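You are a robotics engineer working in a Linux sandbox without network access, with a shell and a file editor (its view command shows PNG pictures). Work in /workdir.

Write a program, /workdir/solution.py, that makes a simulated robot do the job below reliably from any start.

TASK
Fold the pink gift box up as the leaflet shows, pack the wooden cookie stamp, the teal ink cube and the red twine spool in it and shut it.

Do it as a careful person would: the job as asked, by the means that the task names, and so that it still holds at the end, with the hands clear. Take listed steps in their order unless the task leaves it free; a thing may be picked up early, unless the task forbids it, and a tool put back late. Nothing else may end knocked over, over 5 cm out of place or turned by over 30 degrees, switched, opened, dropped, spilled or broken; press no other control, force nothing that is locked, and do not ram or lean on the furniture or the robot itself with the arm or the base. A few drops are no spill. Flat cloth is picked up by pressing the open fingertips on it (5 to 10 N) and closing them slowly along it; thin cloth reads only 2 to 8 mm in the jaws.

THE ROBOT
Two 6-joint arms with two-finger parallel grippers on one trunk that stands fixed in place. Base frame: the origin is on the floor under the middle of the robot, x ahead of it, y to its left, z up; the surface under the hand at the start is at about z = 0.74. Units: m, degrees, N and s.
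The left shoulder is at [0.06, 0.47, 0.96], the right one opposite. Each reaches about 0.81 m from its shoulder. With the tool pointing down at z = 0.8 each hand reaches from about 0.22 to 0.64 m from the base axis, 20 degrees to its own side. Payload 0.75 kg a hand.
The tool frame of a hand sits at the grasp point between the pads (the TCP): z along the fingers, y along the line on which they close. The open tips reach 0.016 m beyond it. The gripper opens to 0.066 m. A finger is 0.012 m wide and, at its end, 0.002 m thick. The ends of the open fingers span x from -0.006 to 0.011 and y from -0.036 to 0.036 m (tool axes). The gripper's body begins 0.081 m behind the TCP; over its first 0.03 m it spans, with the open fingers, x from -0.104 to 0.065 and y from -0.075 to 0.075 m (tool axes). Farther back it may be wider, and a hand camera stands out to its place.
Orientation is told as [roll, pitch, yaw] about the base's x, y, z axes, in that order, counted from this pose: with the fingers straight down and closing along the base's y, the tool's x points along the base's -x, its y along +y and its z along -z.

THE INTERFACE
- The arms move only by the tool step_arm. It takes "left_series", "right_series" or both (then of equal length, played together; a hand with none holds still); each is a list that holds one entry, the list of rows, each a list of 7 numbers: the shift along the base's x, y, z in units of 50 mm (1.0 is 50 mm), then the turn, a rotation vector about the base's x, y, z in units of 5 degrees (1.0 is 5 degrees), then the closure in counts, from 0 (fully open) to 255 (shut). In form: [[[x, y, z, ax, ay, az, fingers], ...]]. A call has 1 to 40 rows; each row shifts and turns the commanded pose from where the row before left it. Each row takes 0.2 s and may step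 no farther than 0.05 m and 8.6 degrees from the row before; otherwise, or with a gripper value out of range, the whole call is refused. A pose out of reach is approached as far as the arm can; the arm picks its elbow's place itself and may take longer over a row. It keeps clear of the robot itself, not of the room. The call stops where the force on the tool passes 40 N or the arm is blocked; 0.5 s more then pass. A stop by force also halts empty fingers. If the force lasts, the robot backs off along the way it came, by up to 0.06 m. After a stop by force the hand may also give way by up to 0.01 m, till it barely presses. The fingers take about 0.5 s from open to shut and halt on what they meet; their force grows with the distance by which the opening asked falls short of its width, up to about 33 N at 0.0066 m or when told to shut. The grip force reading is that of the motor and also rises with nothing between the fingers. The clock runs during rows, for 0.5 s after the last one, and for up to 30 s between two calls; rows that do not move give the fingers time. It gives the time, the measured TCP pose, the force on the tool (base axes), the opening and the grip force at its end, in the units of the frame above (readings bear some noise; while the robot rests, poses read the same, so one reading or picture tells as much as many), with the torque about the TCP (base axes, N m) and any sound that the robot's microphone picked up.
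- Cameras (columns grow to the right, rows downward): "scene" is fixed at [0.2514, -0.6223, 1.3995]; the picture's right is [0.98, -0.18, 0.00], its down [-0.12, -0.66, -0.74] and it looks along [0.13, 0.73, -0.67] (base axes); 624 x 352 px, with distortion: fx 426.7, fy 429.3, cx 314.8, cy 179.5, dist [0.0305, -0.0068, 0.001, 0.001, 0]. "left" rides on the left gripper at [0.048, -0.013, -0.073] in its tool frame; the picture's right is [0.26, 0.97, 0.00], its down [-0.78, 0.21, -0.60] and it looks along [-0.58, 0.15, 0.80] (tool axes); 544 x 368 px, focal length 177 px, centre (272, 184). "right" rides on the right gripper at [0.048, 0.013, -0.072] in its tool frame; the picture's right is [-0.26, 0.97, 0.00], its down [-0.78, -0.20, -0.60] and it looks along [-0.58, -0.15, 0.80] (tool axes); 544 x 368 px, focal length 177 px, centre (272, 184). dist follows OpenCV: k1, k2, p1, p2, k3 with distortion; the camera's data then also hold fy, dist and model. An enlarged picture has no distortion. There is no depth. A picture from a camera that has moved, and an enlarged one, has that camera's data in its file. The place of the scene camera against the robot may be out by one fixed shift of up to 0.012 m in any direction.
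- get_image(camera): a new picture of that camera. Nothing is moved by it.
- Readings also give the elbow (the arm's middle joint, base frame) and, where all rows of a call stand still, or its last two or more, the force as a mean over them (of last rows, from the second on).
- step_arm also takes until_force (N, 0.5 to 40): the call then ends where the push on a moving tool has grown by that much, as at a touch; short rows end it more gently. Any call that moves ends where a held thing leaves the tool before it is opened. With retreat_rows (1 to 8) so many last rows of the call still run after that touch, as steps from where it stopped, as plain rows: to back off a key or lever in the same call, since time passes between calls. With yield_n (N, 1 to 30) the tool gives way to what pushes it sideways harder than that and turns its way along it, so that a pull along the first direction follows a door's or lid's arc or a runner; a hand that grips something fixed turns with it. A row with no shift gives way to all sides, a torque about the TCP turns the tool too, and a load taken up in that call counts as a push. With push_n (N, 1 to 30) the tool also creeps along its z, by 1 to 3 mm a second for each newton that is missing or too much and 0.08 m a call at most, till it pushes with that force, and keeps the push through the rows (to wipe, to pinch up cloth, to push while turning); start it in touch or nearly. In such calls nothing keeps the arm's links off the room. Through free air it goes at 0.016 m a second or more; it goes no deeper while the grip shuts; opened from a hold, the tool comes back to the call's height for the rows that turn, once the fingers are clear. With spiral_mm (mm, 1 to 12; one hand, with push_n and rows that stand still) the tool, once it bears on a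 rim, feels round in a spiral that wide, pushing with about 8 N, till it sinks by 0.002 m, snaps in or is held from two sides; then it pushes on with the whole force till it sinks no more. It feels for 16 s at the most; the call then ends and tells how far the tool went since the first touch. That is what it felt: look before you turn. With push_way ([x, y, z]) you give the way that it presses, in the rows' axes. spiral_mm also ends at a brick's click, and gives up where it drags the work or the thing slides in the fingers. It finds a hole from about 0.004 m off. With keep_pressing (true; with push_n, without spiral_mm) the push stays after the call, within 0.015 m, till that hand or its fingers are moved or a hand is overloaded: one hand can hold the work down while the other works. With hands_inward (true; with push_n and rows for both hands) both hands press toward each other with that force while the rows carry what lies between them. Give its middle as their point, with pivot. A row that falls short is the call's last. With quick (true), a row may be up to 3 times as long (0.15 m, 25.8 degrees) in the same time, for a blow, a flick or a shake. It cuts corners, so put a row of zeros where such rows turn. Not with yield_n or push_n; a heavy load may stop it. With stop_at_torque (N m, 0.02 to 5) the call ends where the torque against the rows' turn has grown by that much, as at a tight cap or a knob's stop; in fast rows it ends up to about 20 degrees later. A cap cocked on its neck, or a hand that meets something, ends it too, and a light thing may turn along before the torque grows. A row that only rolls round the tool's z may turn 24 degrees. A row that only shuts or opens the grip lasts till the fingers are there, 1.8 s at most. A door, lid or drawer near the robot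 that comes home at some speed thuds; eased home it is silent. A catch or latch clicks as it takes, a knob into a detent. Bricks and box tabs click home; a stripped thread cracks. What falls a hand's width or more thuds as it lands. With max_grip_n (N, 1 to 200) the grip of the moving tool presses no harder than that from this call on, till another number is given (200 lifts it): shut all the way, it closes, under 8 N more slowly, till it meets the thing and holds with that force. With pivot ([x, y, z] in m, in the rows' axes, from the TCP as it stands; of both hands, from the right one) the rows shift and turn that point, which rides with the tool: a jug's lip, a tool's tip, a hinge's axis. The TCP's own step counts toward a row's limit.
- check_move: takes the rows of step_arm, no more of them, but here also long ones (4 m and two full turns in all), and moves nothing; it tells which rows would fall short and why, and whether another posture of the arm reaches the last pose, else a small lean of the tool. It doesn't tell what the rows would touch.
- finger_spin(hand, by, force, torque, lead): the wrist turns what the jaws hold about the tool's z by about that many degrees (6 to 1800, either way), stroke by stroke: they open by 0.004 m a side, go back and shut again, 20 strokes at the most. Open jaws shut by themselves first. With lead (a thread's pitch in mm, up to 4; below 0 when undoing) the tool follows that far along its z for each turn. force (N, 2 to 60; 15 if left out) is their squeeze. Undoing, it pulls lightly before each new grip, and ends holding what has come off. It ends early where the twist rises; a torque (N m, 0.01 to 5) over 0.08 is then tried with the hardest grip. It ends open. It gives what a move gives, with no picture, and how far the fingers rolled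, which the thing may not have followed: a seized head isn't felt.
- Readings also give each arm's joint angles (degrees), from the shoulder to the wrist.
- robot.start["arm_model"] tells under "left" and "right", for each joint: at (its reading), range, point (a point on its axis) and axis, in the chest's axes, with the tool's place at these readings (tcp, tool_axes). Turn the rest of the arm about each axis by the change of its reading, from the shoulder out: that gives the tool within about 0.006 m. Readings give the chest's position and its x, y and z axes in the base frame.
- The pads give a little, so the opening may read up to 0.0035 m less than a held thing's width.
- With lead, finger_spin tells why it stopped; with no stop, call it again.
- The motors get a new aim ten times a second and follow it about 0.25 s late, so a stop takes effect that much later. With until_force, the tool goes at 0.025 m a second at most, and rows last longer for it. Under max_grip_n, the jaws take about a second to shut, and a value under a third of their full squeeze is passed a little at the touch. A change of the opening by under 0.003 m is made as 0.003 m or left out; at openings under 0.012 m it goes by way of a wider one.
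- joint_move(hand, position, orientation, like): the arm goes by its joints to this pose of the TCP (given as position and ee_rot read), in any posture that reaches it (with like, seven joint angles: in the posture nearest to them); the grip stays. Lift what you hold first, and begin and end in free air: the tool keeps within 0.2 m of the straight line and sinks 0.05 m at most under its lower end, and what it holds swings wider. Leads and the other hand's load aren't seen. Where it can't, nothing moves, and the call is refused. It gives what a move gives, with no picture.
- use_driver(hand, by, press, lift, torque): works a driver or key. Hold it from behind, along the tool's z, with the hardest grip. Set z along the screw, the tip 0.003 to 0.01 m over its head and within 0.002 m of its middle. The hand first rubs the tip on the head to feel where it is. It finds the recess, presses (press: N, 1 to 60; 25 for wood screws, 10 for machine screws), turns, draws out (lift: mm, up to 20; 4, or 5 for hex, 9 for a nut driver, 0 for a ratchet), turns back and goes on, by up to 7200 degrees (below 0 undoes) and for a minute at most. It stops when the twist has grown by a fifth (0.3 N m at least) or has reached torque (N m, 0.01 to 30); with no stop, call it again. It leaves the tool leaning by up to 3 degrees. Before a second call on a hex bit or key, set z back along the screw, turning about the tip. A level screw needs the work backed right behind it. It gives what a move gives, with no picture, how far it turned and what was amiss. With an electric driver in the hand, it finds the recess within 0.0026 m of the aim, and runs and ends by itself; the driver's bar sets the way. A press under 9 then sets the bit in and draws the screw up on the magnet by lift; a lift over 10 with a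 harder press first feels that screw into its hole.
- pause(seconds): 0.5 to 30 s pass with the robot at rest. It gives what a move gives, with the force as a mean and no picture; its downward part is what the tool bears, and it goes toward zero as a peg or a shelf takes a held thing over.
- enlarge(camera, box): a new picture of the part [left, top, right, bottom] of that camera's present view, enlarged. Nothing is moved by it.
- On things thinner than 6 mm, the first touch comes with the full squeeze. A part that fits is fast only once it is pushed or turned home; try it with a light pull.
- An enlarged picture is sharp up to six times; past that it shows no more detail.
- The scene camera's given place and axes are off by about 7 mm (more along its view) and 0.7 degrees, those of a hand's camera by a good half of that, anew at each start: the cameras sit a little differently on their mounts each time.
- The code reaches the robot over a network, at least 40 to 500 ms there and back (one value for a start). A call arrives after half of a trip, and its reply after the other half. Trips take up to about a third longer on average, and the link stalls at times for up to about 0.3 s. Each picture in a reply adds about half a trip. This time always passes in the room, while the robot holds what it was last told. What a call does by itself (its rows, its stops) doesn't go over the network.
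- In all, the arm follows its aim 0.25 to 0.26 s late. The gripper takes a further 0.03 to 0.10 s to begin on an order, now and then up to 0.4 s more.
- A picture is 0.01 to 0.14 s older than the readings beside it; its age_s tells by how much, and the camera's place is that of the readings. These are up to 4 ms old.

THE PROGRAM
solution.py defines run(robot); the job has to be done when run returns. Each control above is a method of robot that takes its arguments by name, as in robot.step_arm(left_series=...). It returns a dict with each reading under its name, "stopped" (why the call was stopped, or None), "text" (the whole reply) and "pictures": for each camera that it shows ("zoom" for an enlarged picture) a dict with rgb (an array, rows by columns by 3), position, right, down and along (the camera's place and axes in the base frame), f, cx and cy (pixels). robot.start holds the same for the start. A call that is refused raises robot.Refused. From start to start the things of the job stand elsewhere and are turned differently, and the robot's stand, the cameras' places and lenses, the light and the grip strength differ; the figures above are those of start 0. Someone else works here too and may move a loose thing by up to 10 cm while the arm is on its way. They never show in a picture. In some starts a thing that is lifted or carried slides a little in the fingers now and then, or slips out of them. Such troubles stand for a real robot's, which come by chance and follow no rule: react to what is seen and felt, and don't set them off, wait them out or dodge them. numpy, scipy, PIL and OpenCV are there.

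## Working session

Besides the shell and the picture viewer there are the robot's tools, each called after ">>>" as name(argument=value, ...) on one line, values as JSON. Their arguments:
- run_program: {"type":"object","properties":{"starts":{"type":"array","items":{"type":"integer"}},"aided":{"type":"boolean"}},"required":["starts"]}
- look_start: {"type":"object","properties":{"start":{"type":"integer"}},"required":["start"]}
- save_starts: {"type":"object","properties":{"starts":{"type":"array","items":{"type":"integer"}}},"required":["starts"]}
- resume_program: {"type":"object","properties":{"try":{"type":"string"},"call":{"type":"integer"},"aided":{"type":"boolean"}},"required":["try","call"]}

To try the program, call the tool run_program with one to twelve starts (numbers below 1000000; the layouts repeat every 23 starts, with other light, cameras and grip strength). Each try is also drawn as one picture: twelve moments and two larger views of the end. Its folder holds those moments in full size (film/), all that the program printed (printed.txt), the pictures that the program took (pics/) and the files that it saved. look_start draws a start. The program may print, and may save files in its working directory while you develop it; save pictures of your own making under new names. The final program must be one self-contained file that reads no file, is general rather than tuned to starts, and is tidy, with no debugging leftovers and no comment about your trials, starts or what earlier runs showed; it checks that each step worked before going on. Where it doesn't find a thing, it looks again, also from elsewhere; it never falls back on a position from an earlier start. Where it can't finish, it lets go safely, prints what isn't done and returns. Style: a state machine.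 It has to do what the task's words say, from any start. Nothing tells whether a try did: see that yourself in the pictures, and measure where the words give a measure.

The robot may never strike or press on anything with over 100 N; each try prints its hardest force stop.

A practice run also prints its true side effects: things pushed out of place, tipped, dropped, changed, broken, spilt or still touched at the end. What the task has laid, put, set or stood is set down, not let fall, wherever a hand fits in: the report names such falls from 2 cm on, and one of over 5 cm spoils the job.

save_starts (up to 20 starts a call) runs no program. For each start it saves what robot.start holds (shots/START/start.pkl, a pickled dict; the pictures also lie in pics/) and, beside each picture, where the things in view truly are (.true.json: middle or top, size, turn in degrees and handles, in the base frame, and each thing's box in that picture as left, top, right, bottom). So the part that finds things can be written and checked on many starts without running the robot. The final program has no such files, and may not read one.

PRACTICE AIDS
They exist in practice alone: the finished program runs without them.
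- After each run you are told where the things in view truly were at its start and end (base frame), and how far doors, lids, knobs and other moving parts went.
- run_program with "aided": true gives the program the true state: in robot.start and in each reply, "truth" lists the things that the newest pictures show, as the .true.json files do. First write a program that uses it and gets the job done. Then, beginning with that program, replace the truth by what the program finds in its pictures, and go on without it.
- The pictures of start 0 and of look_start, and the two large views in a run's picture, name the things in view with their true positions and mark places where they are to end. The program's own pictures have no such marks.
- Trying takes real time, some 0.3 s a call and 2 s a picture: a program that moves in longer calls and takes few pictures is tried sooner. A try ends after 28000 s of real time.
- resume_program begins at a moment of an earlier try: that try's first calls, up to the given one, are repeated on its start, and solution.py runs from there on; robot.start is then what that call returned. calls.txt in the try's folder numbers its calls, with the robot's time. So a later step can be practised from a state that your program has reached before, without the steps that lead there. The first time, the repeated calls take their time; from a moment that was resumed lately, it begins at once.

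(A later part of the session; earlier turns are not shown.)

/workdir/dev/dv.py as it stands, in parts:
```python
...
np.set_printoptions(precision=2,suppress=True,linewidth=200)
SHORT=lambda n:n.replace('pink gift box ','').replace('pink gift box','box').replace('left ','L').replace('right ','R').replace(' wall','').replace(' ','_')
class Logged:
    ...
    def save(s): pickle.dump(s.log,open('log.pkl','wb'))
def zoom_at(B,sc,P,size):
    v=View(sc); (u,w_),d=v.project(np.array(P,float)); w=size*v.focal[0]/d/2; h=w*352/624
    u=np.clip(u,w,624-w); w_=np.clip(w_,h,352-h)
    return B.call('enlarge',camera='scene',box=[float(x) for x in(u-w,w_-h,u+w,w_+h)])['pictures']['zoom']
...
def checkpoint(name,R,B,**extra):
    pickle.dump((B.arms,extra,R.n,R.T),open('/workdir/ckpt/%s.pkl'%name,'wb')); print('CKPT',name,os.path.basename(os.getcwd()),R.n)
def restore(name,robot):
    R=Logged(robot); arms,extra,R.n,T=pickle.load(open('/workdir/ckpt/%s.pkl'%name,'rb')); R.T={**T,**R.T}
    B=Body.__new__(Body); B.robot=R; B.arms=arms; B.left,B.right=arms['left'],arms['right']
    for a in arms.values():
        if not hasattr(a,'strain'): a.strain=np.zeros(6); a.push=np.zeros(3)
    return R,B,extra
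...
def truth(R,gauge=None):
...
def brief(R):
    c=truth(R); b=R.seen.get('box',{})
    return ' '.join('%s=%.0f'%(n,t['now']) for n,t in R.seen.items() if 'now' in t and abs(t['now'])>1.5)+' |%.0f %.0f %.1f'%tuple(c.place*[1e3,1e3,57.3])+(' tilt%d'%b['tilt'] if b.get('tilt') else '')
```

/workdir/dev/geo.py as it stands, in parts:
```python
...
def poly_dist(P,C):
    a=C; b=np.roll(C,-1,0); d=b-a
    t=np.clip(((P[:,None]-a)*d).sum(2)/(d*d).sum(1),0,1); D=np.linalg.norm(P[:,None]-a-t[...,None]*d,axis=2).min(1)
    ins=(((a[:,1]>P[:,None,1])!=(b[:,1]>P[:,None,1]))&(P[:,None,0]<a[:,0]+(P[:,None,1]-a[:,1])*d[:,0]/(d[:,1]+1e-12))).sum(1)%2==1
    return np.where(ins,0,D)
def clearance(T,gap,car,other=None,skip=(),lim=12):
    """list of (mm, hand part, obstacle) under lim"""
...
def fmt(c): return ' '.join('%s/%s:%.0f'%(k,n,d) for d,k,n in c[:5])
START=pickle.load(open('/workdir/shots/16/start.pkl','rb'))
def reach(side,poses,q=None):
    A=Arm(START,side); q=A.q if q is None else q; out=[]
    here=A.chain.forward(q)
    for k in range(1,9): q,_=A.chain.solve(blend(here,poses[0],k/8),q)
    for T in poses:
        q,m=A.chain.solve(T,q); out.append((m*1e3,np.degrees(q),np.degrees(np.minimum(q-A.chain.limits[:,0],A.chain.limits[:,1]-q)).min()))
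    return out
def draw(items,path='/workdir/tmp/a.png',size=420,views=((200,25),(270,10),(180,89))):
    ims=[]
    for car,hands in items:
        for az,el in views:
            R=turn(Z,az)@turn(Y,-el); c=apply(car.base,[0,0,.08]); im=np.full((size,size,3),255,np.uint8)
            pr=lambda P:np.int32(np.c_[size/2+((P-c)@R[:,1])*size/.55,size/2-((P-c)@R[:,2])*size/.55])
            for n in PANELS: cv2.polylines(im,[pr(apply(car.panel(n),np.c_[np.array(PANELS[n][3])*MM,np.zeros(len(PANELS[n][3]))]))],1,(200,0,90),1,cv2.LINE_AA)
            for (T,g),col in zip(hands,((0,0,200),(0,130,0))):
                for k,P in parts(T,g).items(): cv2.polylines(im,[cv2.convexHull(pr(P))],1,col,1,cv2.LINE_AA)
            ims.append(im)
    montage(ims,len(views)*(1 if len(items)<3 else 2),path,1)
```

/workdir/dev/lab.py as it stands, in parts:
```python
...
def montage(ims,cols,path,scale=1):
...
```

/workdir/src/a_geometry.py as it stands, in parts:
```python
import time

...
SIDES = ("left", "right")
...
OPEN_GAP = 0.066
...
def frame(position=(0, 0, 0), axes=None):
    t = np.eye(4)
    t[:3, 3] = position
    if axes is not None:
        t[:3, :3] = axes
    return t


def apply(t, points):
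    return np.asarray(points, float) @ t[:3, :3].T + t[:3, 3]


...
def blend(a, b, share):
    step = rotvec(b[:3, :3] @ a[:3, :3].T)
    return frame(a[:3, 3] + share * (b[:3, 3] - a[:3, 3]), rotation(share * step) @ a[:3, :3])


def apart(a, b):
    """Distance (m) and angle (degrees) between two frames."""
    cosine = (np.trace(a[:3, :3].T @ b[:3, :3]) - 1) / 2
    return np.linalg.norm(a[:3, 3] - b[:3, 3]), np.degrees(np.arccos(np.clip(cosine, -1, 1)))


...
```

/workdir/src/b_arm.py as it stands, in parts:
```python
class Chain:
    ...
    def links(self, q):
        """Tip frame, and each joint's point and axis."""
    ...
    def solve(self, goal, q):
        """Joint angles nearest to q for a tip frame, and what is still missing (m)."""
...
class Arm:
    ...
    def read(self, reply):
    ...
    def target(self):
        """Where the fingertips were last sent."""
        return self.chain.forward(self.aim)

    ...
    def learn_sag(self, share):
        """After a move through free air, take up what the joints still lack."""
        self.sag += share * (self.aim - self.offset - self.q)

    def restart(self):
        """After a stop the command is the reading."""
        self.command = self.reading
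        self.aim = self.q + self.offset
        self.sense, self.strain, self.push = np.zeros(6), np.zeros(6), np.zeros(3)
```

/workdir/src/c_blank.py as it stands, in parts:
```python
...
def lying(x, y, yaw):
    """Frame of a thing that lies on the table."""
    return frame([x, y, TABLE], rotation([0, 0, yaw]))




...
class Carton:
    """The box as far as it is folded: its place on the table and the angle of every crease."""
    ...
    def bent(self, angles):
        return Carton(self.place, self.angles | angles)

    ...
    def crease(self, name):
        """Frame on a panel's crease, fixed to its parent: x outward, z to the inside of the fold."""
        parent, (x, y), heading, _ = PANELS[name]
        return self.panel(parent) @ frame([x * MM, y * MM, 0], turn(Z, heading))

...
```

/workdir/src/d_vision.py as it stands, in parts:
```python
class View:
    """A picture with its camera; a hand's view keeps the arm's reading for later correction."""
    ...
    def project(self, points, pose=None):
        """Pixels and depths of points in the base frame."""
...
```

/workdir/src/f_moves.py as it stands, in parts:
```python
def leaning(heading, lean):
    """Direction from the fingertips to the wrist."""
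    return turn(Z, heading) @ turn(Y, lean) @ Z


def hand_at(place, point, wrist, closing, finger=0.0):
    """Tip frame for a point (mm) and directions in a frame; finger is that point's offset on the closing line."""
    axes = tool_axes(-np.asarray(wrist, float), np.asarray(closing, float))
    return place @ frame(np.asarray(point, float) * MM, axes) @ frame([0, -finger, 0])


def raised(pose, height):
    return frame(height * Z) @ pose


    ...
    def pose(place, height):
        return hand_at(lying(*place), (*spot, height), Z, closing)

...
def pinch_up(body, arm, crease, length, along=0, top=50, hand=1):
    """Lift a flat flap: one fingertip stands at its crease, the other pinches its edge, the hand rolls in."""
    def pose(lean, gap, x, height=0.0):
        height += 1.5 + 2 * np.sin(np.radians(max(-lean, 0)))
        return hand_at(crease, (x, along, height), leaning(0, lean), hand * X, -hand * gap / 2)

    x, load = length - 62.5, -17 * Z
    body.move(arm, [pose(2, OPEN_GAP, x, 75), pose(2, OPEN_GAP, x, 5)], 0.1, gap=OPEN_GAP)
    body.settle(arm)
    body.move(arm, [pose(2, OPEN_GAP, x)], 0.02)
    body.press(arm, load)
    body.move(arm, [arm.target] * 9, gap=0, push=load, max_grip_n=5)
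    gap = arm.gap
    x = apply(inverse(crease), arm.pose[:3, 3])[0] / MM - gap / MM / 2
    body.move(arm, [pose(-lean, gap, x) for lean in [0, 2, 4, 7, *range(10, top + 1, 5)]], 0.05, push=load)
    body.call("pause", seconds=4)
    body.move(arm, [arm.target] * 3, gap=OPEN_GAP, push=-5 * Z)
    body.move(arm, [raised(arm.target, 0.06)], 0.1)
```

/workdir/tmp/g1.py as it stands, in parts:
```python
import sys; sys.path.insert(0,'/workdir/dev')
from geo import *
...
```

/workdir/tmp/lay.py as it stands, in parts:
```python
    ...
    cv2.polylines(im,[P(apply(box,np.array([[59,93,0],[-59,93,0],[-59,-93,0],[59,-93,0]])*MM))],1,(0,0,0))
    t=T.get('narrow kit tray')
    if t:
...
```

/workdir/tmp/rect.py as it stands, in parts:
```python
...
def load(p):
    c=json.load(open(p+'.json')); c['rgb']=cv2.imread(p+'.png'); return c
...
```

View /workdir/runs/020_start16/film.png

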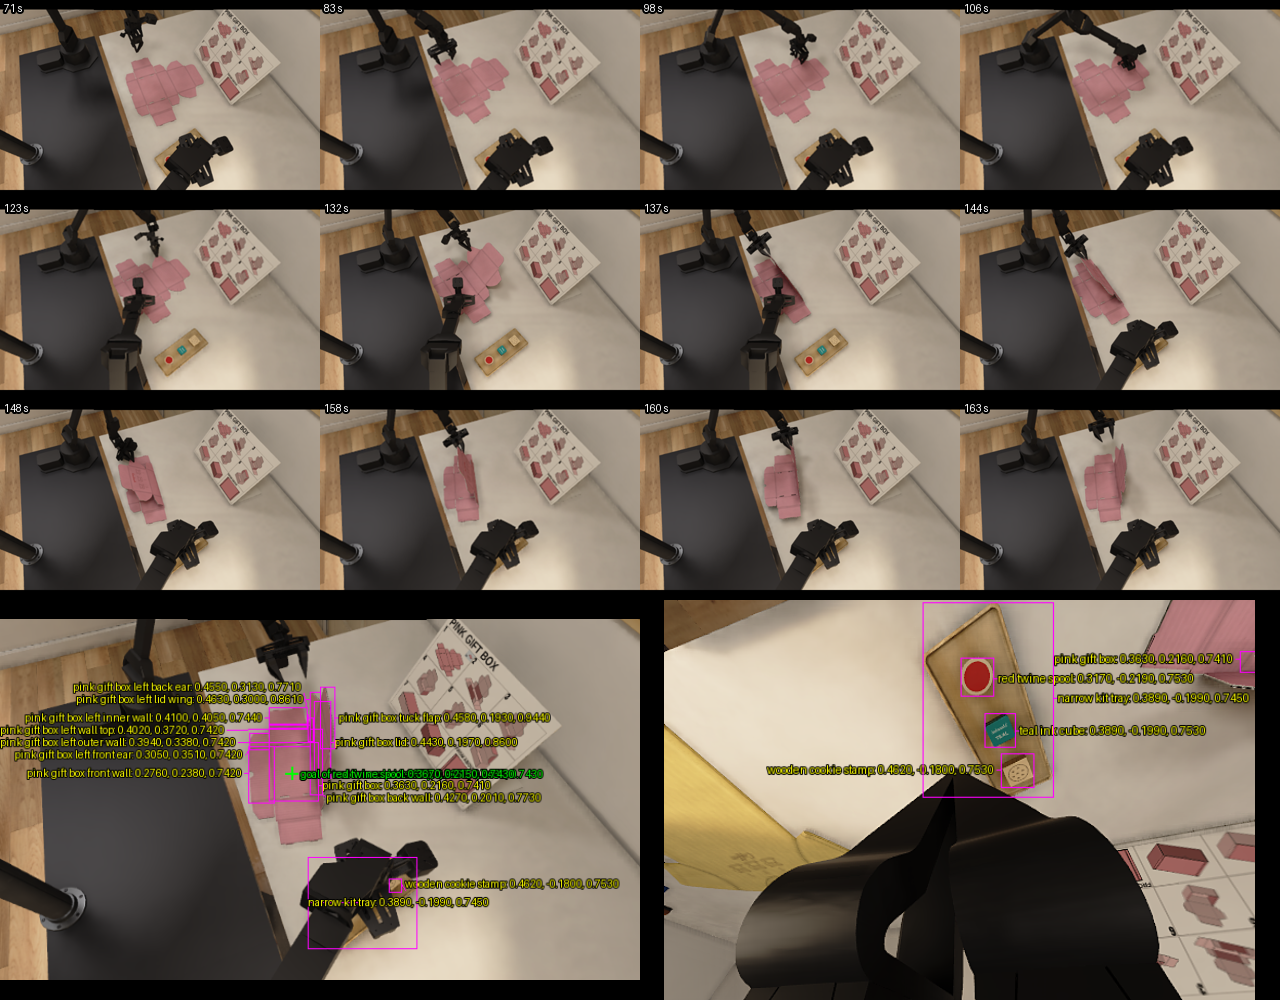

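```bash
cd /workdir; cat > tmp/lay2.py <<'E'
import sys; sys.path.insert(0,'/workdir/dev')
from geo import *
import json
L={}
for s in range(20):
    T={}
    for f in glob.glob(f'shots/{s}/pics/*.true.json'):
        d=json.load(open(f))
        for t in (d if isinstance(d,list) else d.get('things',d)): T[t['name']]=t
    L[s]=T
pickle.dump(L,open('dev/layouts.pkl','wb'))
im=np.full((4*260,5*260,3),255,np.uint8)
for s,T in L.items():
    b=T['pink gift box']; t=T['narrow kit tray']
    ox,oy=(s%5)*260,(s//5)*260
    pr=lambda P:np.int32(np.c_[ox+130-(P[:,1]-.03)*250,oy+240-P[:,0]*280])
    B=lying(*b['centre'][:2],np.radians(b['yaw']+90)); Tr=lying(*t['centre'][:2],np.radians(t['yaw']))
    tray=apply(Tr,[[-.05,-.125,0],[.05,-.125,0],[.05,.125,0],[-.05,.125,0]])
    cv2.polylines(im,[pr(apply(B,np.c_[OUTLINE,0*OUTLINE[:,0]]))],1,(200,0,90),1,cv2.LINE_AA)
    cv2.polylines(im,[pr(tray)],1,(120,90,0),1,cv2.LINE_AA)
    cv2.polylines(im,[pr(np.array([[.15,-.45],[.15,.5]]))],0,(0,0,0),1)
    for sy in(.47,-.47):
        a=np.linspace(-1.6,1.6,50); C=np.c_[.06+.58*np.cos(a),sy+.58*np.sin(a)]; C=C[np.abs(C[:,1])<.45]
        cv2.polylines(im,[pr(C)],0,(170,170,255),1)
    cv2.putText(im,str(s),(ox+5,oy+20),0,.6,(0,0,0))
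    # best place for the right arm with the lid up
    best=None
    pts=np.vstack([OUTLINE[OUTLINE[:,0]<.06],[[.06,.145],[.06,-.145],[.06,-.19],[-.06,-.19],[-.12,-.105],[0,-.226]]])
    for yaw in range(-40,21,10):
        for x in np.arange(.33,.42,.01):
            for y in np.arange(-.05,.3,.005):
                F=lying(x,y,np.radians(yaw)); P=apply(F,np.c_[pts,0*pts[:,0]])[:,:2]
                if poly_dist(P*1e3,tray[:,:2]*1e3).min()<12 or poly_dist(tray[:,:2]*1e3,apply(F,np.c_[OUTLINE.clip(None,[.06,1]),0*OUTLINE[:,0]])[:,:2]*1e3).min()<12: continue
                d=np.linalg.norm(apply(F,[0,-.09,0])[:2]-[.06,-.47])
                if best is None or d<best[0]: best=(d,x,y,yaw)
                break
    print(s,'box',b['centre'][:2],b['yaw']+90,'tray',t['centre'][:2],t['yaw'],'best',np.round(best,3))
cv2.imwrite('tmp/a.png',im[...,::-1])
E
python3 tmp/lay2.py
```

```text
0 box [0.318, 0.237] -25.0 tray [0.42, -0.204] 33.0 best [  0.41   0.33  -0.05 -40.  ]
1 box [0.297, 0.128] -8.0 tray [0.329, -0.246] 43.0 best [  0.51   0.33   0.06 -40.  ]/workdir/dev/geo.py:25: RuntimeWarning: invalid value encountered in divide
  t=np.clip(((P[:,None]-a)*d).sum(2)/(d*d).sum(1),0,1); D=np.linalg.norm(P[:,None]-a-t[...,None]*d,axis=2).min(1)
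Traceback (most recent call last):
  File "/workdir/tmp/lay2.py", line 14, in <module>
    b=T['pink gift box']; t=T['narrow kit tray']
                            ~^^^^^^^^^^^^^^^^^^^
KeyError: 'narrow kit tray'
```

View /workdir/tmp/a.png

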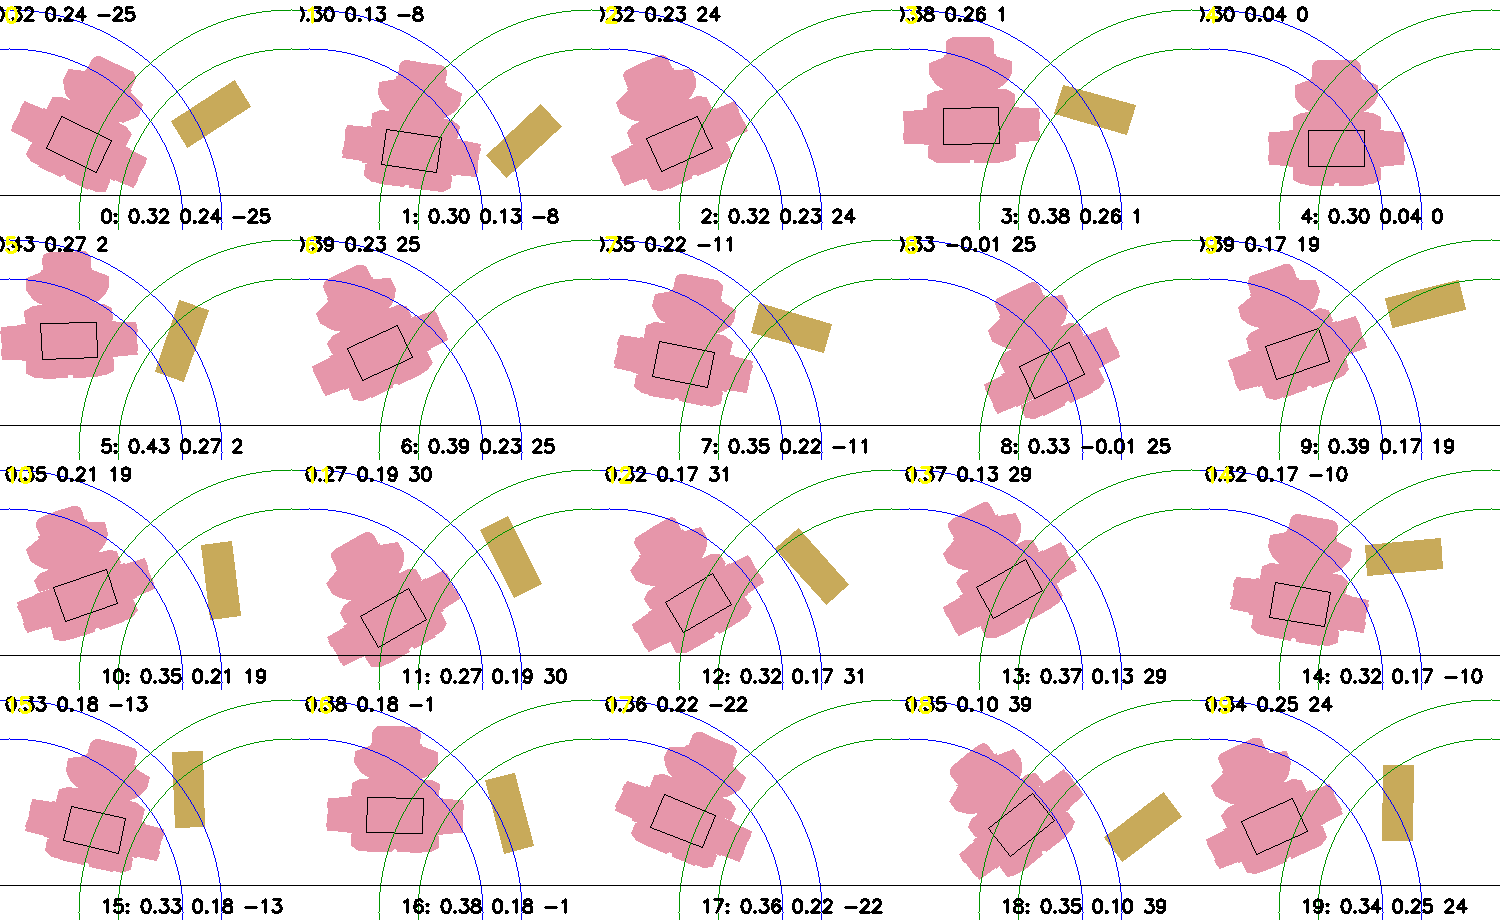

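```bash
cd /workdir; sed -i "s/    b=T\['pink gift box'\]; t=T\['narrow kit tray'\]/    if 'narrow kit tray' not in T: print(s,[ (k,v.get('centre')) for k,v in T.items() if 'gift' not in k]); continue\n    b=T['pink gift box']; t=T['narrow kit tray']/; s/range(-40,21,10)/range(-20,21,10)/; s/np.arange(.33,.42,.01)/np.arange(.35,.40,.01)/" tmp/lay2.py; python3 tmp/lay2.py 2>/dev/null
```

```text
0 box [0.318, 0.237] -25.0 tray [0.42, -0.204] 33.0 best [  0.58   0.35   0.13 -20.  ]
1 box [0.297, 0.128] -8.0 tray [0.329, -0.246] 43.0 best [ 0.53  0.4   0.01 10.  ]
2 [('wooden cookie stamp', [0.287, -0.069, 0.753]), ('teal ink cube', [0.29, -0.143, 0.753]), ('red twine spool', [0.293, -0.218, 0.753])]
3 box [0.38, 0.262] 1.0 tray [0.434, -0.15] 164.0 best [  0.44   0.35  -0.03 -20.  ]
4 [('wooden cookie stamp', [0.425, -0.234, 0.753]), ('teal ink cube', [0.413, -0.308, 0.753]), ('red twine spool', [0.4, -0.382, 0.753])]
5 box [0.431, 0.269] 2.0 tray [0.429, -0.106] -109.0 best [  0.42   0.35  -0.05 -20.  ]
6 [('wooden cookie stamp', [0.623, -0.14, 0.753]), ('teal ink cube', [0.548, -0.149, 0.753]), ('red twine spool', [0.474, -0.158, 0.753])]
7 box [0.352, 0.222] -11.0 tray [0.473, -0.139] 164.0 best [  0.42   0.35  -0.05 -20.  ]
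8 [('wooden cookie stamp', [0.293, -0.263, 0.753]), ('teal ink cube', [0.356, -0.305, 0.753]), ('red twine spool', [0.418, -0.346, 0.753])]
9 box [0.387, 0.175] 19.0 tray [0.553, -0.251] 14.0 best [  0.42   0.35  -0.05 -20.  ]
10 box [0.348, 0.214] 19.0 tray [0.398, -0.236] 97.0 best [  0.51   0.35   0.05 -20.  ]
11 box [0.273, 0.188] 30.0 tray [0.476, -0.203] -63.0 best [  0.46   0.35  -0.   -20.  ]
12 box [0.322, 0.173] 31.0 tray [0.446, -0.207] 132.0 best [  0.46   0.35  -0.01 -20.  ]
13 [('wooden cookie stamp', [0.403, -0.183, 0.753]), ('teal ink cube', [0.471, -0.15, 0.753]), ('red twine spool', [0.538, -0.118, 0.753])]
14 box [0.318, 0.168] -10.0 tray [0.477, -0.18] 5.0 best [  0.42   0.35  -0.05 -20.  ]
15 box [0.334, 0.184] -13.0 tray [0.468, -0.129] 92.0 best [  0.58   0.35   0.13 -20.  ]
16 box [0.382, 0.183] -1.0 tray [0.389, -0.199] 105.0 best [  0.53   0.35   0.08 -20.  ]
17 [('wooden cookie stamp', [0.566, -0.043, 0.753]), ('teal ink cube', [0.602, -0.109, 0.753]), ('red twine spool', [0.638, -0.175, 0.753])]
18 box [0.351, 0.095] 39.0 tray [0.343, -0.31] -143.0 best [ 0.5   0.38 -0.01 10.  ]
19 box [0.345, 0.252] 24.0 tray [0.424, -0.161] 89.0 best [  0.58   0.35   0.14 -20.  ]
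```

>>> look_start(start=11)

```text
t: 0.0
left_position: [0.3706, 0.1935, 1.025]
left_ee_rot: [0.8, 0.9, -0.1]
left_ft_force: [0.2, -0.3, -0.5]
left_wrist_torque: [-0.01, -0.04, -0.02]
left_finger_gap: 0.066
left_gripper_force: 0.0
left_joint angles: [41.7, 12.0, 0.0, 81.1, 0.0, 88.1, 41.5]
left_elbow: [0.1499, 0.39, 1.2411]
right_position: [0.3316, -0.1208, 0.9935]
right_ee_rot: [-1.0, 0.7, 0.3]
right_ft_force: [-0.4, -0.2, -1.1]
right_wrist_torque: [-0.02, -0.01, 0.02]
right_finger_gap: 0.066
right_gripper_force: 0.0
right_joint angles: [52.1, 17.9, 0.0, 78.6, 0.0, 84.8, 51.8]
right_elbow: [0.151, -0.352, 1.227]
chest position: [0.0, 0.0001, 0.96]
chest axes: [[1.0, 0.0, 0.0], [0.0, 1.0, 0.0], [0.0, 0.0, 1.0]]
pictures: runs/021_start11/pics/000_scene.png, runs/021_start11/pics/000_right.png, runs/021_start11/pics/000_left.png
```

```bash
cd /workdir; cat > tmp/t9.py <<'E'
import sys; sys.path.insert(0,'/workdir/dev')
from dv import *
ims=[]
for s in (11,5,2,18,19,8):
    st=pickle.load(open(f'shots/{s}/start.pkl','rb')); v=View(st['pictures']['scene'])
    im=(255*(st['pictures']['scene']['rgb']/255)**.7).astype(np.uint8).copy()
    for x in(.15,.25,.6):
        P=np.c_[np.full(13,x),np.linspace(-.6,.6,13),np.full(13,.74)]; cv2.polylines(im,[np.int32(v.project(P)[0])],0,(0,255,0),1)
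    for y in(.5,0):
        P=np.c_[np.linspace(.15,.6,9),np.full(9,y),np.full(9,.74)]; cv2.polylines(im,[np.int32(v.project(P)[0])],0,(0,0,255),1)
    ims.append(im)
montage(ims,2,'tmp/a.png',1)
E
python3 tmp/t9.py
```

```text
(no output)
```

View /workdir/tmp/a.png

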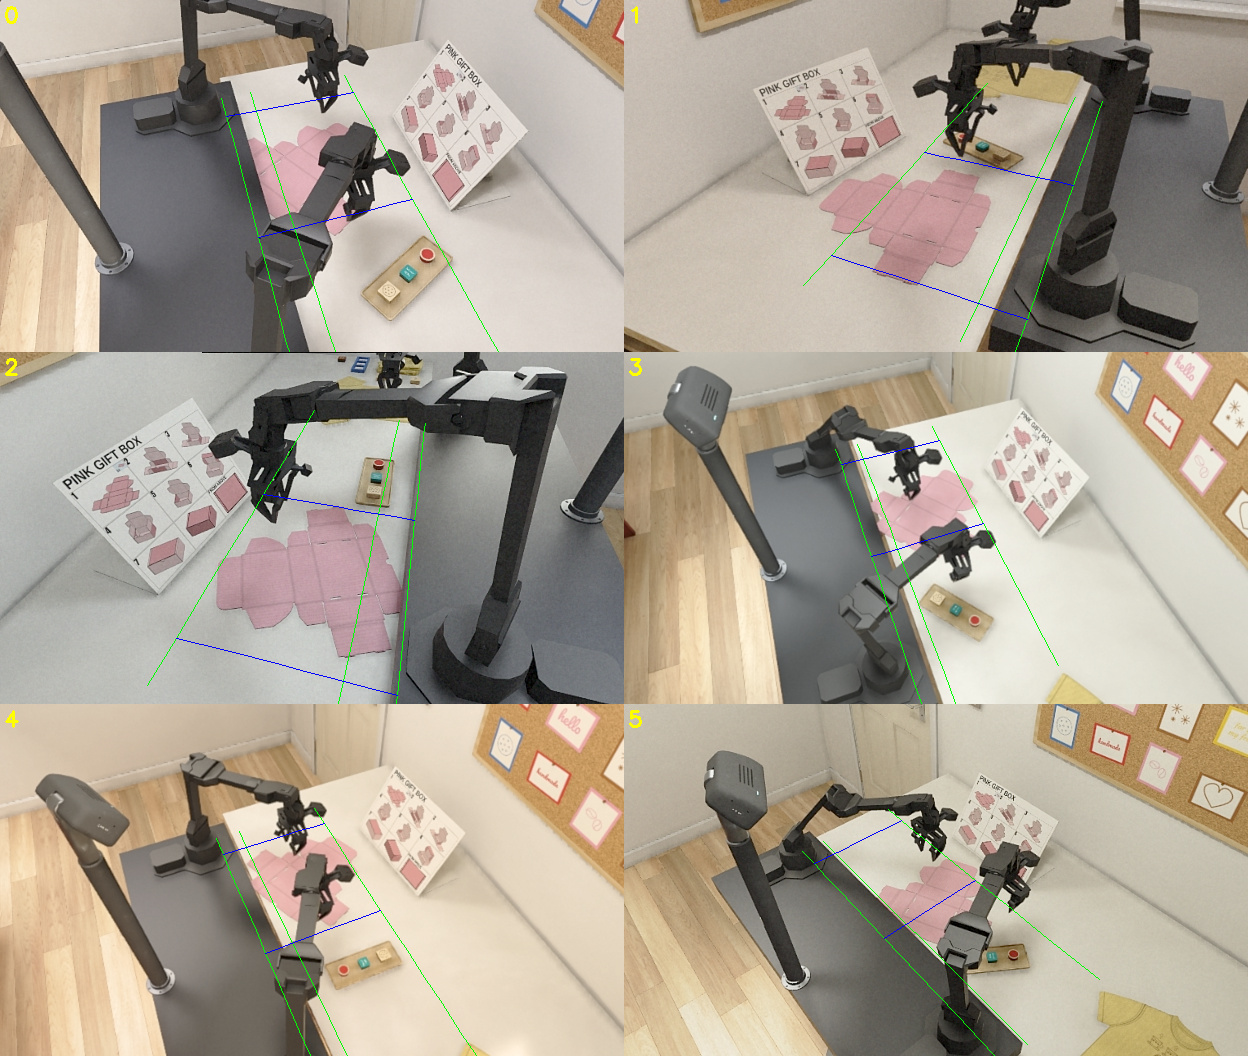

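```bash
cd /workdir
cat > src/e_motion.py <<'E'
class Trouble(Exception):
    """A step did not work."""


class Stance(NamedTuple):
    """Where a hand's fingertips are to be, its opening, and the force that it puts on the work."""
    pose: np.ndarray
    gap: float
    push: np.ndarray = np.zeros(3)


def closure(gap):
    return 255 * (1 - np.clip(gap / OPEN_GAP, 0, 1))


class Body:
    """Both arms and the cameras."""

    def __init__(self, robot):
        self.robot = robot
        self.arms = {side: Arm(robot.start, side) for side in SIDES}
        self.left, self.right = self.arms["left"], self.arms["right"]

    def call(self, name, **arguments):
        reply = getattr(self.robot, name)(**arguments)
        if "left_position" in reply:
            for arm in self.arms.values():
                arm.read(reply)
        return reply

    def look(self, camera):
        return View(self.call("get_image", camera=camera)["pictures"][camera], self.arms.get(camera))

    def trace(self, courses, speed):
        """Joint angles, closure and force for each row and arm, on straight lines through the stances."""
        paths = {arm: [] for arm in courses}
        last = {arm: Stance(arm.target, OPEN_GAP * (1 - arm.grip / 255), arm.push) for arm in courses}
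        for stances in zip(*courses.values()):
            count = 1
            for arm, new in zip(courses, stances):
                distance, angle = apart(last[arm].pose, new.pose)
                count = max(count, distance / (0.2 * speed), angle / 6.5, abs(new.gap - last[arm].gap) / 0.022)
            count = int(np.ceil(count - 1e-6))
            for arm, new in zip(courses, stances):
                old, q = last[arm], paths[arm][-1][0] if paths[arm] else arm.aim
                for share in np.arange(1, count + 1) / count:
                    q, miss = arm.chain.solve(blend(old.pose, new.pose, share), q)
                    if miss > 0.002:
                        raise Trouble(f"the {arm.side} hand does not reach {np.round(new.pose[:3, 3], 3)}")
                    gap, push = old.gap + share * (new.gap - old.gap), old.push + share * (new.push - old.push)
                    paths[arm].append((q, closure(gap), push))
                last[arm] = new
        return paths

    def play(self, paths, **options):
        """Run joint paths, given by arm; tells why it was stopped, if it was."""
        length = max(len(path) for path in paths.values())
        for first in range(0, length, 40):
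            rows = range(first, min(first + 40, length))
            series = {arm.side + "_series": [[arm.row(*path[min(k, len(path) - 1)]) for k in rows]]
                      for arm, path in paths.items()}
            reply = self.call("step_arm", **series, **options)
            if reply["stopped"]:
                for arm in paths:
                    arm.restart()
                return reply["stopped"]
        return None

    def go(self, courses, speed, **options):
        return self.play(self.trace(courses, speed), **options)

    def move(self, arm, poses, speed=0.1, gap=None, push=(0, 0, 0), **options):
        gap = OPEN_GAP * (1 - arm.grip / 255) if gap is None else gap
        return self.go({arm: [Stance(pose, gap, np.array(push, float)) for pose in poses]}, speed, **options)

    def press(self, arm, force, rows=3):
        """Bear on whatever the fingertips touch with this force."""
        shares = np.arange(1, rows + 1) / rows
        return self.play({arm: [(arm.aim, arm.grip, arm.push + s * (force - arm.push)) for s in shares]})

    def squeeze(self, arm, gap, rows=4, **options):
        """Open or shut the fingers where the hand is."""
        return self.play({arm: [(arm.aim, closure(gap), arm.push)] * rows}, **options)

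    def settle(self, arm, within=0.0008, tries=3):
        """In free air, close in on the last target."""
        for _ in range(tries):
            if apart(arm.pose, arm.target)[0] < within:
                break
            lack = arm.aim - arm.offset - arm.q
            arm.learn_sag(0.7)
            arm.sense = np.where(np.abs(lack) > np.radians(0.12), np.sign(lack), arm.sense)
            self.play({arm: [(arm.aim, arm.grip, arm.push)] * 2})


E
sed -i 's/^import time$/import time\nfrom typing import NamedTuple/' src/a_geometry.py
python3 - <<'E'
import re
s=open('/workdir/src/f_moves.py').read()
s=s.replace("body.move(arm, [arm.target] * 9, gap=0, push=load, max_grip_n=5)","body.squeeze(arm, 0, 9, max_grip_n=5)")
s=s.replace("body.move(arm, [arm.target] * 3, gap=OPEN_GAP, push=-5 * Z)","body.squeeze(arm, OPEN_GAP, 3)")
s+='''

def backed(pose, distance):
    return pose @ frame([0, 0, -distance])


def hook_course(crease, top, along=0, hand=1, lean=20, gap=0.04):
    """One fingertip gets behind a lifted flap and folds it over."""
    def stance(u, z):
        return Stance(hand_at(crease, (u, along, z), leaning(0, lean), hand * X, hand * gap / 2), gap)

    def behind(angle):
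        c, s = np.cos(np.radians(angle)), np.sin(np.radians(angle))
        return stance(42 * c + 2.5 * s, 42 * s - 2.5 * c)

    return [stance(72, 70), stance(66, 0)], [stance(52, 1)] + [behind(a) for a in np.linspace(70, top, 7)]
'''
open('/workdir/src/f_moves.py','w').write(s)
E
cat >> dev/geo.py <<'E'
def check(side,stances,cars,other=None,skip=(),q=None,lim=10):
    """prints reach and clearance for each stance; cars: one Carton or one per stance"""
    rs=reach(side,[s.pose for s in stances],q); A=Arm(START,side)
    for k,(s,(m,qq,mg)) in enumerate(zip(stances,rs)):
        car=cars[k] if isinstance(cars,list) else cars; o=other[k] if isinstance(other,list) else other
        w=A.chain.links(np.radians(qq))[1]; d=np.linalg.norm(w[4]-w[1])
        print('%d %s d%.2f q%s %s'%(k,'MISS%.0f'%m if m>1 else '',d,np.int32(qq),fmt(clearance(s.pose,s.gap,car,o and (o.pose,o.gap),skip,lim))))
    return np.radians(rs[-1][1])
E
cat > tmp/g2.py <<'E'
import sys; sys.path.insert(0,'/workdir/dev')
from geo import *
car=Carton([.355,.235,np.radians(-20)],{'back':85,'lid':3,'left wing':14})
hold=Stance(hand_at(car.base,(0,-135,3),leaning(-90,35),X),.066)
for c in (X,-X): print('hold',c); check('right',[Stance(hand_at(car.base,(0,-135,3),leaning(-90,35),c),.066)],car,skip=[('tip','right outer')])
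for hand in(1,-1):
    print('hand',hand)
    a,b=hook_course(car.crease('front'),152,hand=hand)
    check('left',a+b,[car.bent({'front':f}) for f in[15,15,20,*np.linspace(70,152,7)]],hold,skip=[('tip','front')])
E
python3 tmp/g2.py
```

```text
hold [1. 0. 0.]
0  d0.51 q[ 65  50  78   8  16 168] tip/right top:5 finger/right back ear:6 tip/right inner:9
hold [-1. -0. -0.]
0  d0.51 q[ 65  50  76   7  17 -10] tip/right top:5 finger/right back ear:6 tip/right inner:9
hand 1
0  d0.22 q[ 54  -5 149 -30  21 151] 
1 MISS196 d0.21 q[ 53  13 150 -90  10 175] rail/stand:-5
2 MISS148 d0.22 q[ 51  13 147 -83  10 175] finger/front:4 rail/stand:6
3  d0.26 q[ 47   8 141 -35  15 150] finger/front:5
4  d0.27 q[ 46   8 139 -32  16 146] finger/front:9
5  d0.27 q[ 45   9 137 -30  16 143] 
6  d0.28 q[ 44  11 135 -29  16 141] 
7  d0.29 q[ 43  13 133 -28  16 140] 
8  d0.30 q[ 43  15 132 -29  15 140] 
9  d0.30 q[ 42  17 131 -30  14 141] 
hand -1
0  d0.22 q[ 55  -4 148 -31  22 -26] 
1  d0.22 q[ 54  13 149 -88  11  30] rail/stand:-6
2  d0.23 q[ 52  14 147 -81  10  22] finger/front:4 rail/stand:5
3  d0.26 q[ 48   8 140 -36  16 -27] finger/front:5
4  d0.27 q[ 47   9 138 -33  16 -32] finger/front:9
5  d0.28 q[ 46  10 136 -30  17 -35] 
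6  d0.29 q[ 45  11 134 -29  17 -37] 
7  d0.29 q[ 44  13 133 -29  17 -38] 
8  d0.30 q[ 44  15 131 -29  16 -38] 
9  d0.31 q[ 43  17 130 -31  15 -37] 
```

```bash
cd /workdir; python3 - <<'E'
s=open('/workdir/src/f_moves.py').read()
s=s[:s.index('def hook_course')]+'''def hook_course(crease, top, along=0, hand=1, lean=10):
    """One fingertip gets behind a lifted wall and folds it over: the way there, and the fold."""
    def stance(u, z, gap=OPEN_GAP):
        return Stance(hand_at(crease, (u, along, z), leaning(0, lean), hand * X, hand * gap / 2), gap)

    lift = [stance(54, 0), stance(48, 14), stance(38, 27), stance(25, 36)]
    angles = np.radians(np.linspace(80, top, 7))
    fold = [stance(42 * c + 2.5 * s, 42 * s - 2.5 * c, gap)
            for c, s, gap in zip(np.cos(angles), np.sin(angles), np.linspace(OPEN_GAP, 0.03, 7))]
    return [stance(68, 70), stance(66, 0)], lift + fold


def hold_down(body, arm, pose, force=16):
    body.move(arm, [backed(pose, 0.07), raised(pose, 0.006)], 0.12, gap=OPEN_GAP)
    body.move(arm, [pose], 0.02)
    body.press(arm, -force * Z)
'''
open('/workdir/src/f_moves.py','w').write(s)
E
cat > solution.py <<'E'
import sys; sys.path.insert(0,'/workdir/dev')
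from dv import *
def run(robot):
    R,B,E=restore('e6',robot); G,sc=E['G'],E['sc']
    try:
        L,Rt=B.left,B.right
        B.look('scene'); car=truth(R,G); print(brief(R))
        B.move(L,[raised(L.target,.08), hand_at(car.base,(-100,60,170),Z,X)],.15)
        pinch_up(B,L,car.crease('front'),63,along=-25,top=30,hand=-1); B.look('scene'); print('pinched',brief(R))
        car=truth(R,G)
        hold_down(B,Rt,hand_at(car.base,(0,-135,3),leaning(-90,30),-X)); print(Rt.force,np.degrees(Rt.q))
        a,b=hook_course(car.crease('front'),152,along=-25,hand=-1)
        B.go({L:a},.1); print(np.degrees(L.q),(L.pose-L.target)[:3,3]*1e3)
        for part in (b[:2],b[2:5],b[5:]):
            B.go({L:part},.04); B.look('scene'); print(brief(R),L.force,(L.pose-L.target)[:3,3]*1e3)
        zoom_at(B,sc,apply(car.base,[0,0,.05]),.5)
        B.call('pause',seconds=6); print(brief(R))
        B.go({L:b[4:-1][::-1]},.08); B.move(L,[raised(L.target,.08)]); B.look('scene'); print('released',brief(R))
        checkpoint('e7',R,B,G=G,sc=sc)
    finally: R.save()
E
```

```text
(no output)
```

>>> resume_program(try="020_start16", call=92, aided=true)

```text
start 16: the program crashed; ended at 163 s after 1 calls; force stops 0; side effects: none; picture: runs/022_start16/film.png
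truly, at the start (base frame, m): pink gift box middle [0.382, 0.183, 0.741], turned -91.0 degrees; wooden cookie stamp middle [0.462, -0.18, 0.753], turned 105.0 degrees; pink gift box inside top [0.386, 0.183, 0.743], turned -91.0 degrees; teal ink cube middle [0.389, -0.199, 0.753], turned 105.0 degrees; red twine spool middle [0.317, -0.219, 0.753], turned 105.0 degrees; pink gift box front wall middle [0.292, 0.184, 0.741], turned to 0.0 degrees (shut 90.0, open 0.0); narrow kit tray middle [0.389, -0.199, 0.745], turned 105.0 degrees; pink gift box right front ear middle [0.292, 0.068, 0.741], turned to -0.0 degrees (shut 90.0, open 0.0); pink gift box right outer wall middle [0.381, 0.058, 0.741], turned to -0.0 degrees (shut 90.0, open 0.0); pink gift box right wall top middle [0.38, 0.023, 0.741], turned to 0.0 degrees (shut 90.0, open 0.0); pink gift box back wall middle [0.473, 0.182, 0.741], turned to -0.0 degrees (shut 90.0, open 0.0); pink gift box left front ear middle [0.294, 0.3, 0.741], turned to -0.0 degrees (shut 90.0, open 0.0); pink gift box right inner wall middle [0.38, -0.011, 0.741], turned to 0.0 degrees (shut 90.0, open 0.0); pink gift box right back ear middle [0.47, 0.066, 0.741], turned to 0.0 degrees (shut 90.0, open 0.0); pink gift box left outer wall middle [0.383, 0.308, 0.741], turned to -0.0 degrees (shut 90.0, open 0.0); pink gift box left wall top middle [0.384, 0.343, 0.741], turned to 0.0 degrees (shut 90.0, open 0.0)
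truly, at the end (base frame, m): pink gift box middle [0.363, 0.216, 0.741], turned -104.0 degrees; wooden cookie stamp middle [0.462, -0.18, 0.753], turned 105.0 degrees; pink gift box inside top [0.367, 0.215, 0.743], turned -104.0 degrees; teal ink cube middle [0.389, -0.199, 0.753], turned 105.0 degrees; red twine spool middle [0.317, -0.219, 0.753], turned 105.0 degrees; pink gift box left lid wing middle [0.463, 0.3, 0.861], turned to 13.6 degrees (shut 90.0, open 0.0); pink gift box left back ear middle [0.455, 0.313, 0.771], turned to -1.0 degrees (shut 90.0, open 0.0); pink gift box left inner wall middle [0.41, 0.405, 0.744], turned to 1.1 degrees (shut 90.0, open 0.0); pink gift box left wall top middle [0.402, 0.372, 0.742], turned to 1.0 degrees (shut 90.0, open 0.0); pink gift box left outer wall middle [0.394, 0.338, 0.742], turned to 0.5 degrees (shut 90.0, open 0.0); pink gift box lid middle [0.443, 0.197, 0.86], turned to 1.2 degrees (shut 90.0, open 0.0); pink gift box left front ear middle [0.305, 0.351, 0.742], turned to 1.2 degrees (shut 90.0, open 0.0); pink gift box tuck flap middle [0.458, 0.193, 0.944], turned to 0.1 degrees (shut 90.0, open 0.0); pink gift box back wall middle [0.427, 0.201, 0.773], turned to 78.4 degrees (shut 90.0, open 0.0); narrow kit tray middle [0.389, -0.199, 0.745], turned 105.0 degrees; pink gift box front wall middle [0.276, 0.238, 0.742], turned to 0.5 degrees (shut 90.0, open 0.0)
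truly, parts that move: pink gift box front wall turns from 90 (shut) to 0 (open) degrees: 0 at the start, 0 to 2.4 on the way, 0.5 at the end; pink gift box right front ear turns from 90 (shut) to 0 (open) degrees: -0 at the start, -0 to 0.7 on the way, 0.7 at the end; pink gift box right outer wall turns from 90 (shut) to 0 (open) degrees: -0 at the start, -0 to 1.1 on the way, 0.8 at the end; pink gift box right wall top turns from 90 (shut) to 0 (open) degrees: 0 at the start, 0 to 0 on the way, 0 at the end; pink gift box back wall turns from 90 (shut) to 0 (open) degrees: -0 at the start, -0 to 137.7 on the way, 78.4 at the end; pink gift box left front ear turns from 90 (shut) to 0 (open) degrees: -0 at the start, -0 to 1.4 on the way, 1.2 at the end; pink gift box right inner wall turns from 90 (shut) to 0 (open) degrees: 0 at the start, 0 to 0 on the way, 0 at the end; pink gift box right back ear turns from 90 (shut) to 0 (open) degrees: 0 at the start, 0 to 0 on the way, 0 at the end
Llid_wing=14 back=78 |363 217 -14.0
Traceback (most recent call last):
  File "solution.py", line 8, in run
    B.move(L,[raised(L.target,.08), hand_at(car.base,(-100,60,170),Z,X)],.15)
    ~~~~~~^^^^^^^^^^^^^^^^^^^^^^^^^^^^^^^^^^^^^^^^^^^^^^^^^^^^^^^^^^^^^^^^^^^
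  File "/workdir/src/e_motion.py", line 74, in move
    return self.go({arm: [Stance(pose, gap, np.array(push, float)) for pose in poses]}, speed, **options)
           ~~~~~~~^^^^^^^^^^^^^^^^^^^^^^^^^^^^^^^^^^^^^^^^^^^^^^^^^^^^^^^^^^^^^^^^^^^^^^^^^^^^^^^^^^^^^^^
  File "/workdir/src/e_motion.py", line 70, in go
    return self.play(self.trace(courses, speed), **options)
                     ~~~~~~~~~~^^^^^^^^^^^^^^^^
  File "/workdir/src/e_motion.py", line 49, in trace
    raise Trouble(f"the {arm.side} hand does not reach {np.round(new.pose[:3, 3], 3)}")
dv.Trouble: the left hand does not reach [0.28 0.3  0.91]
```

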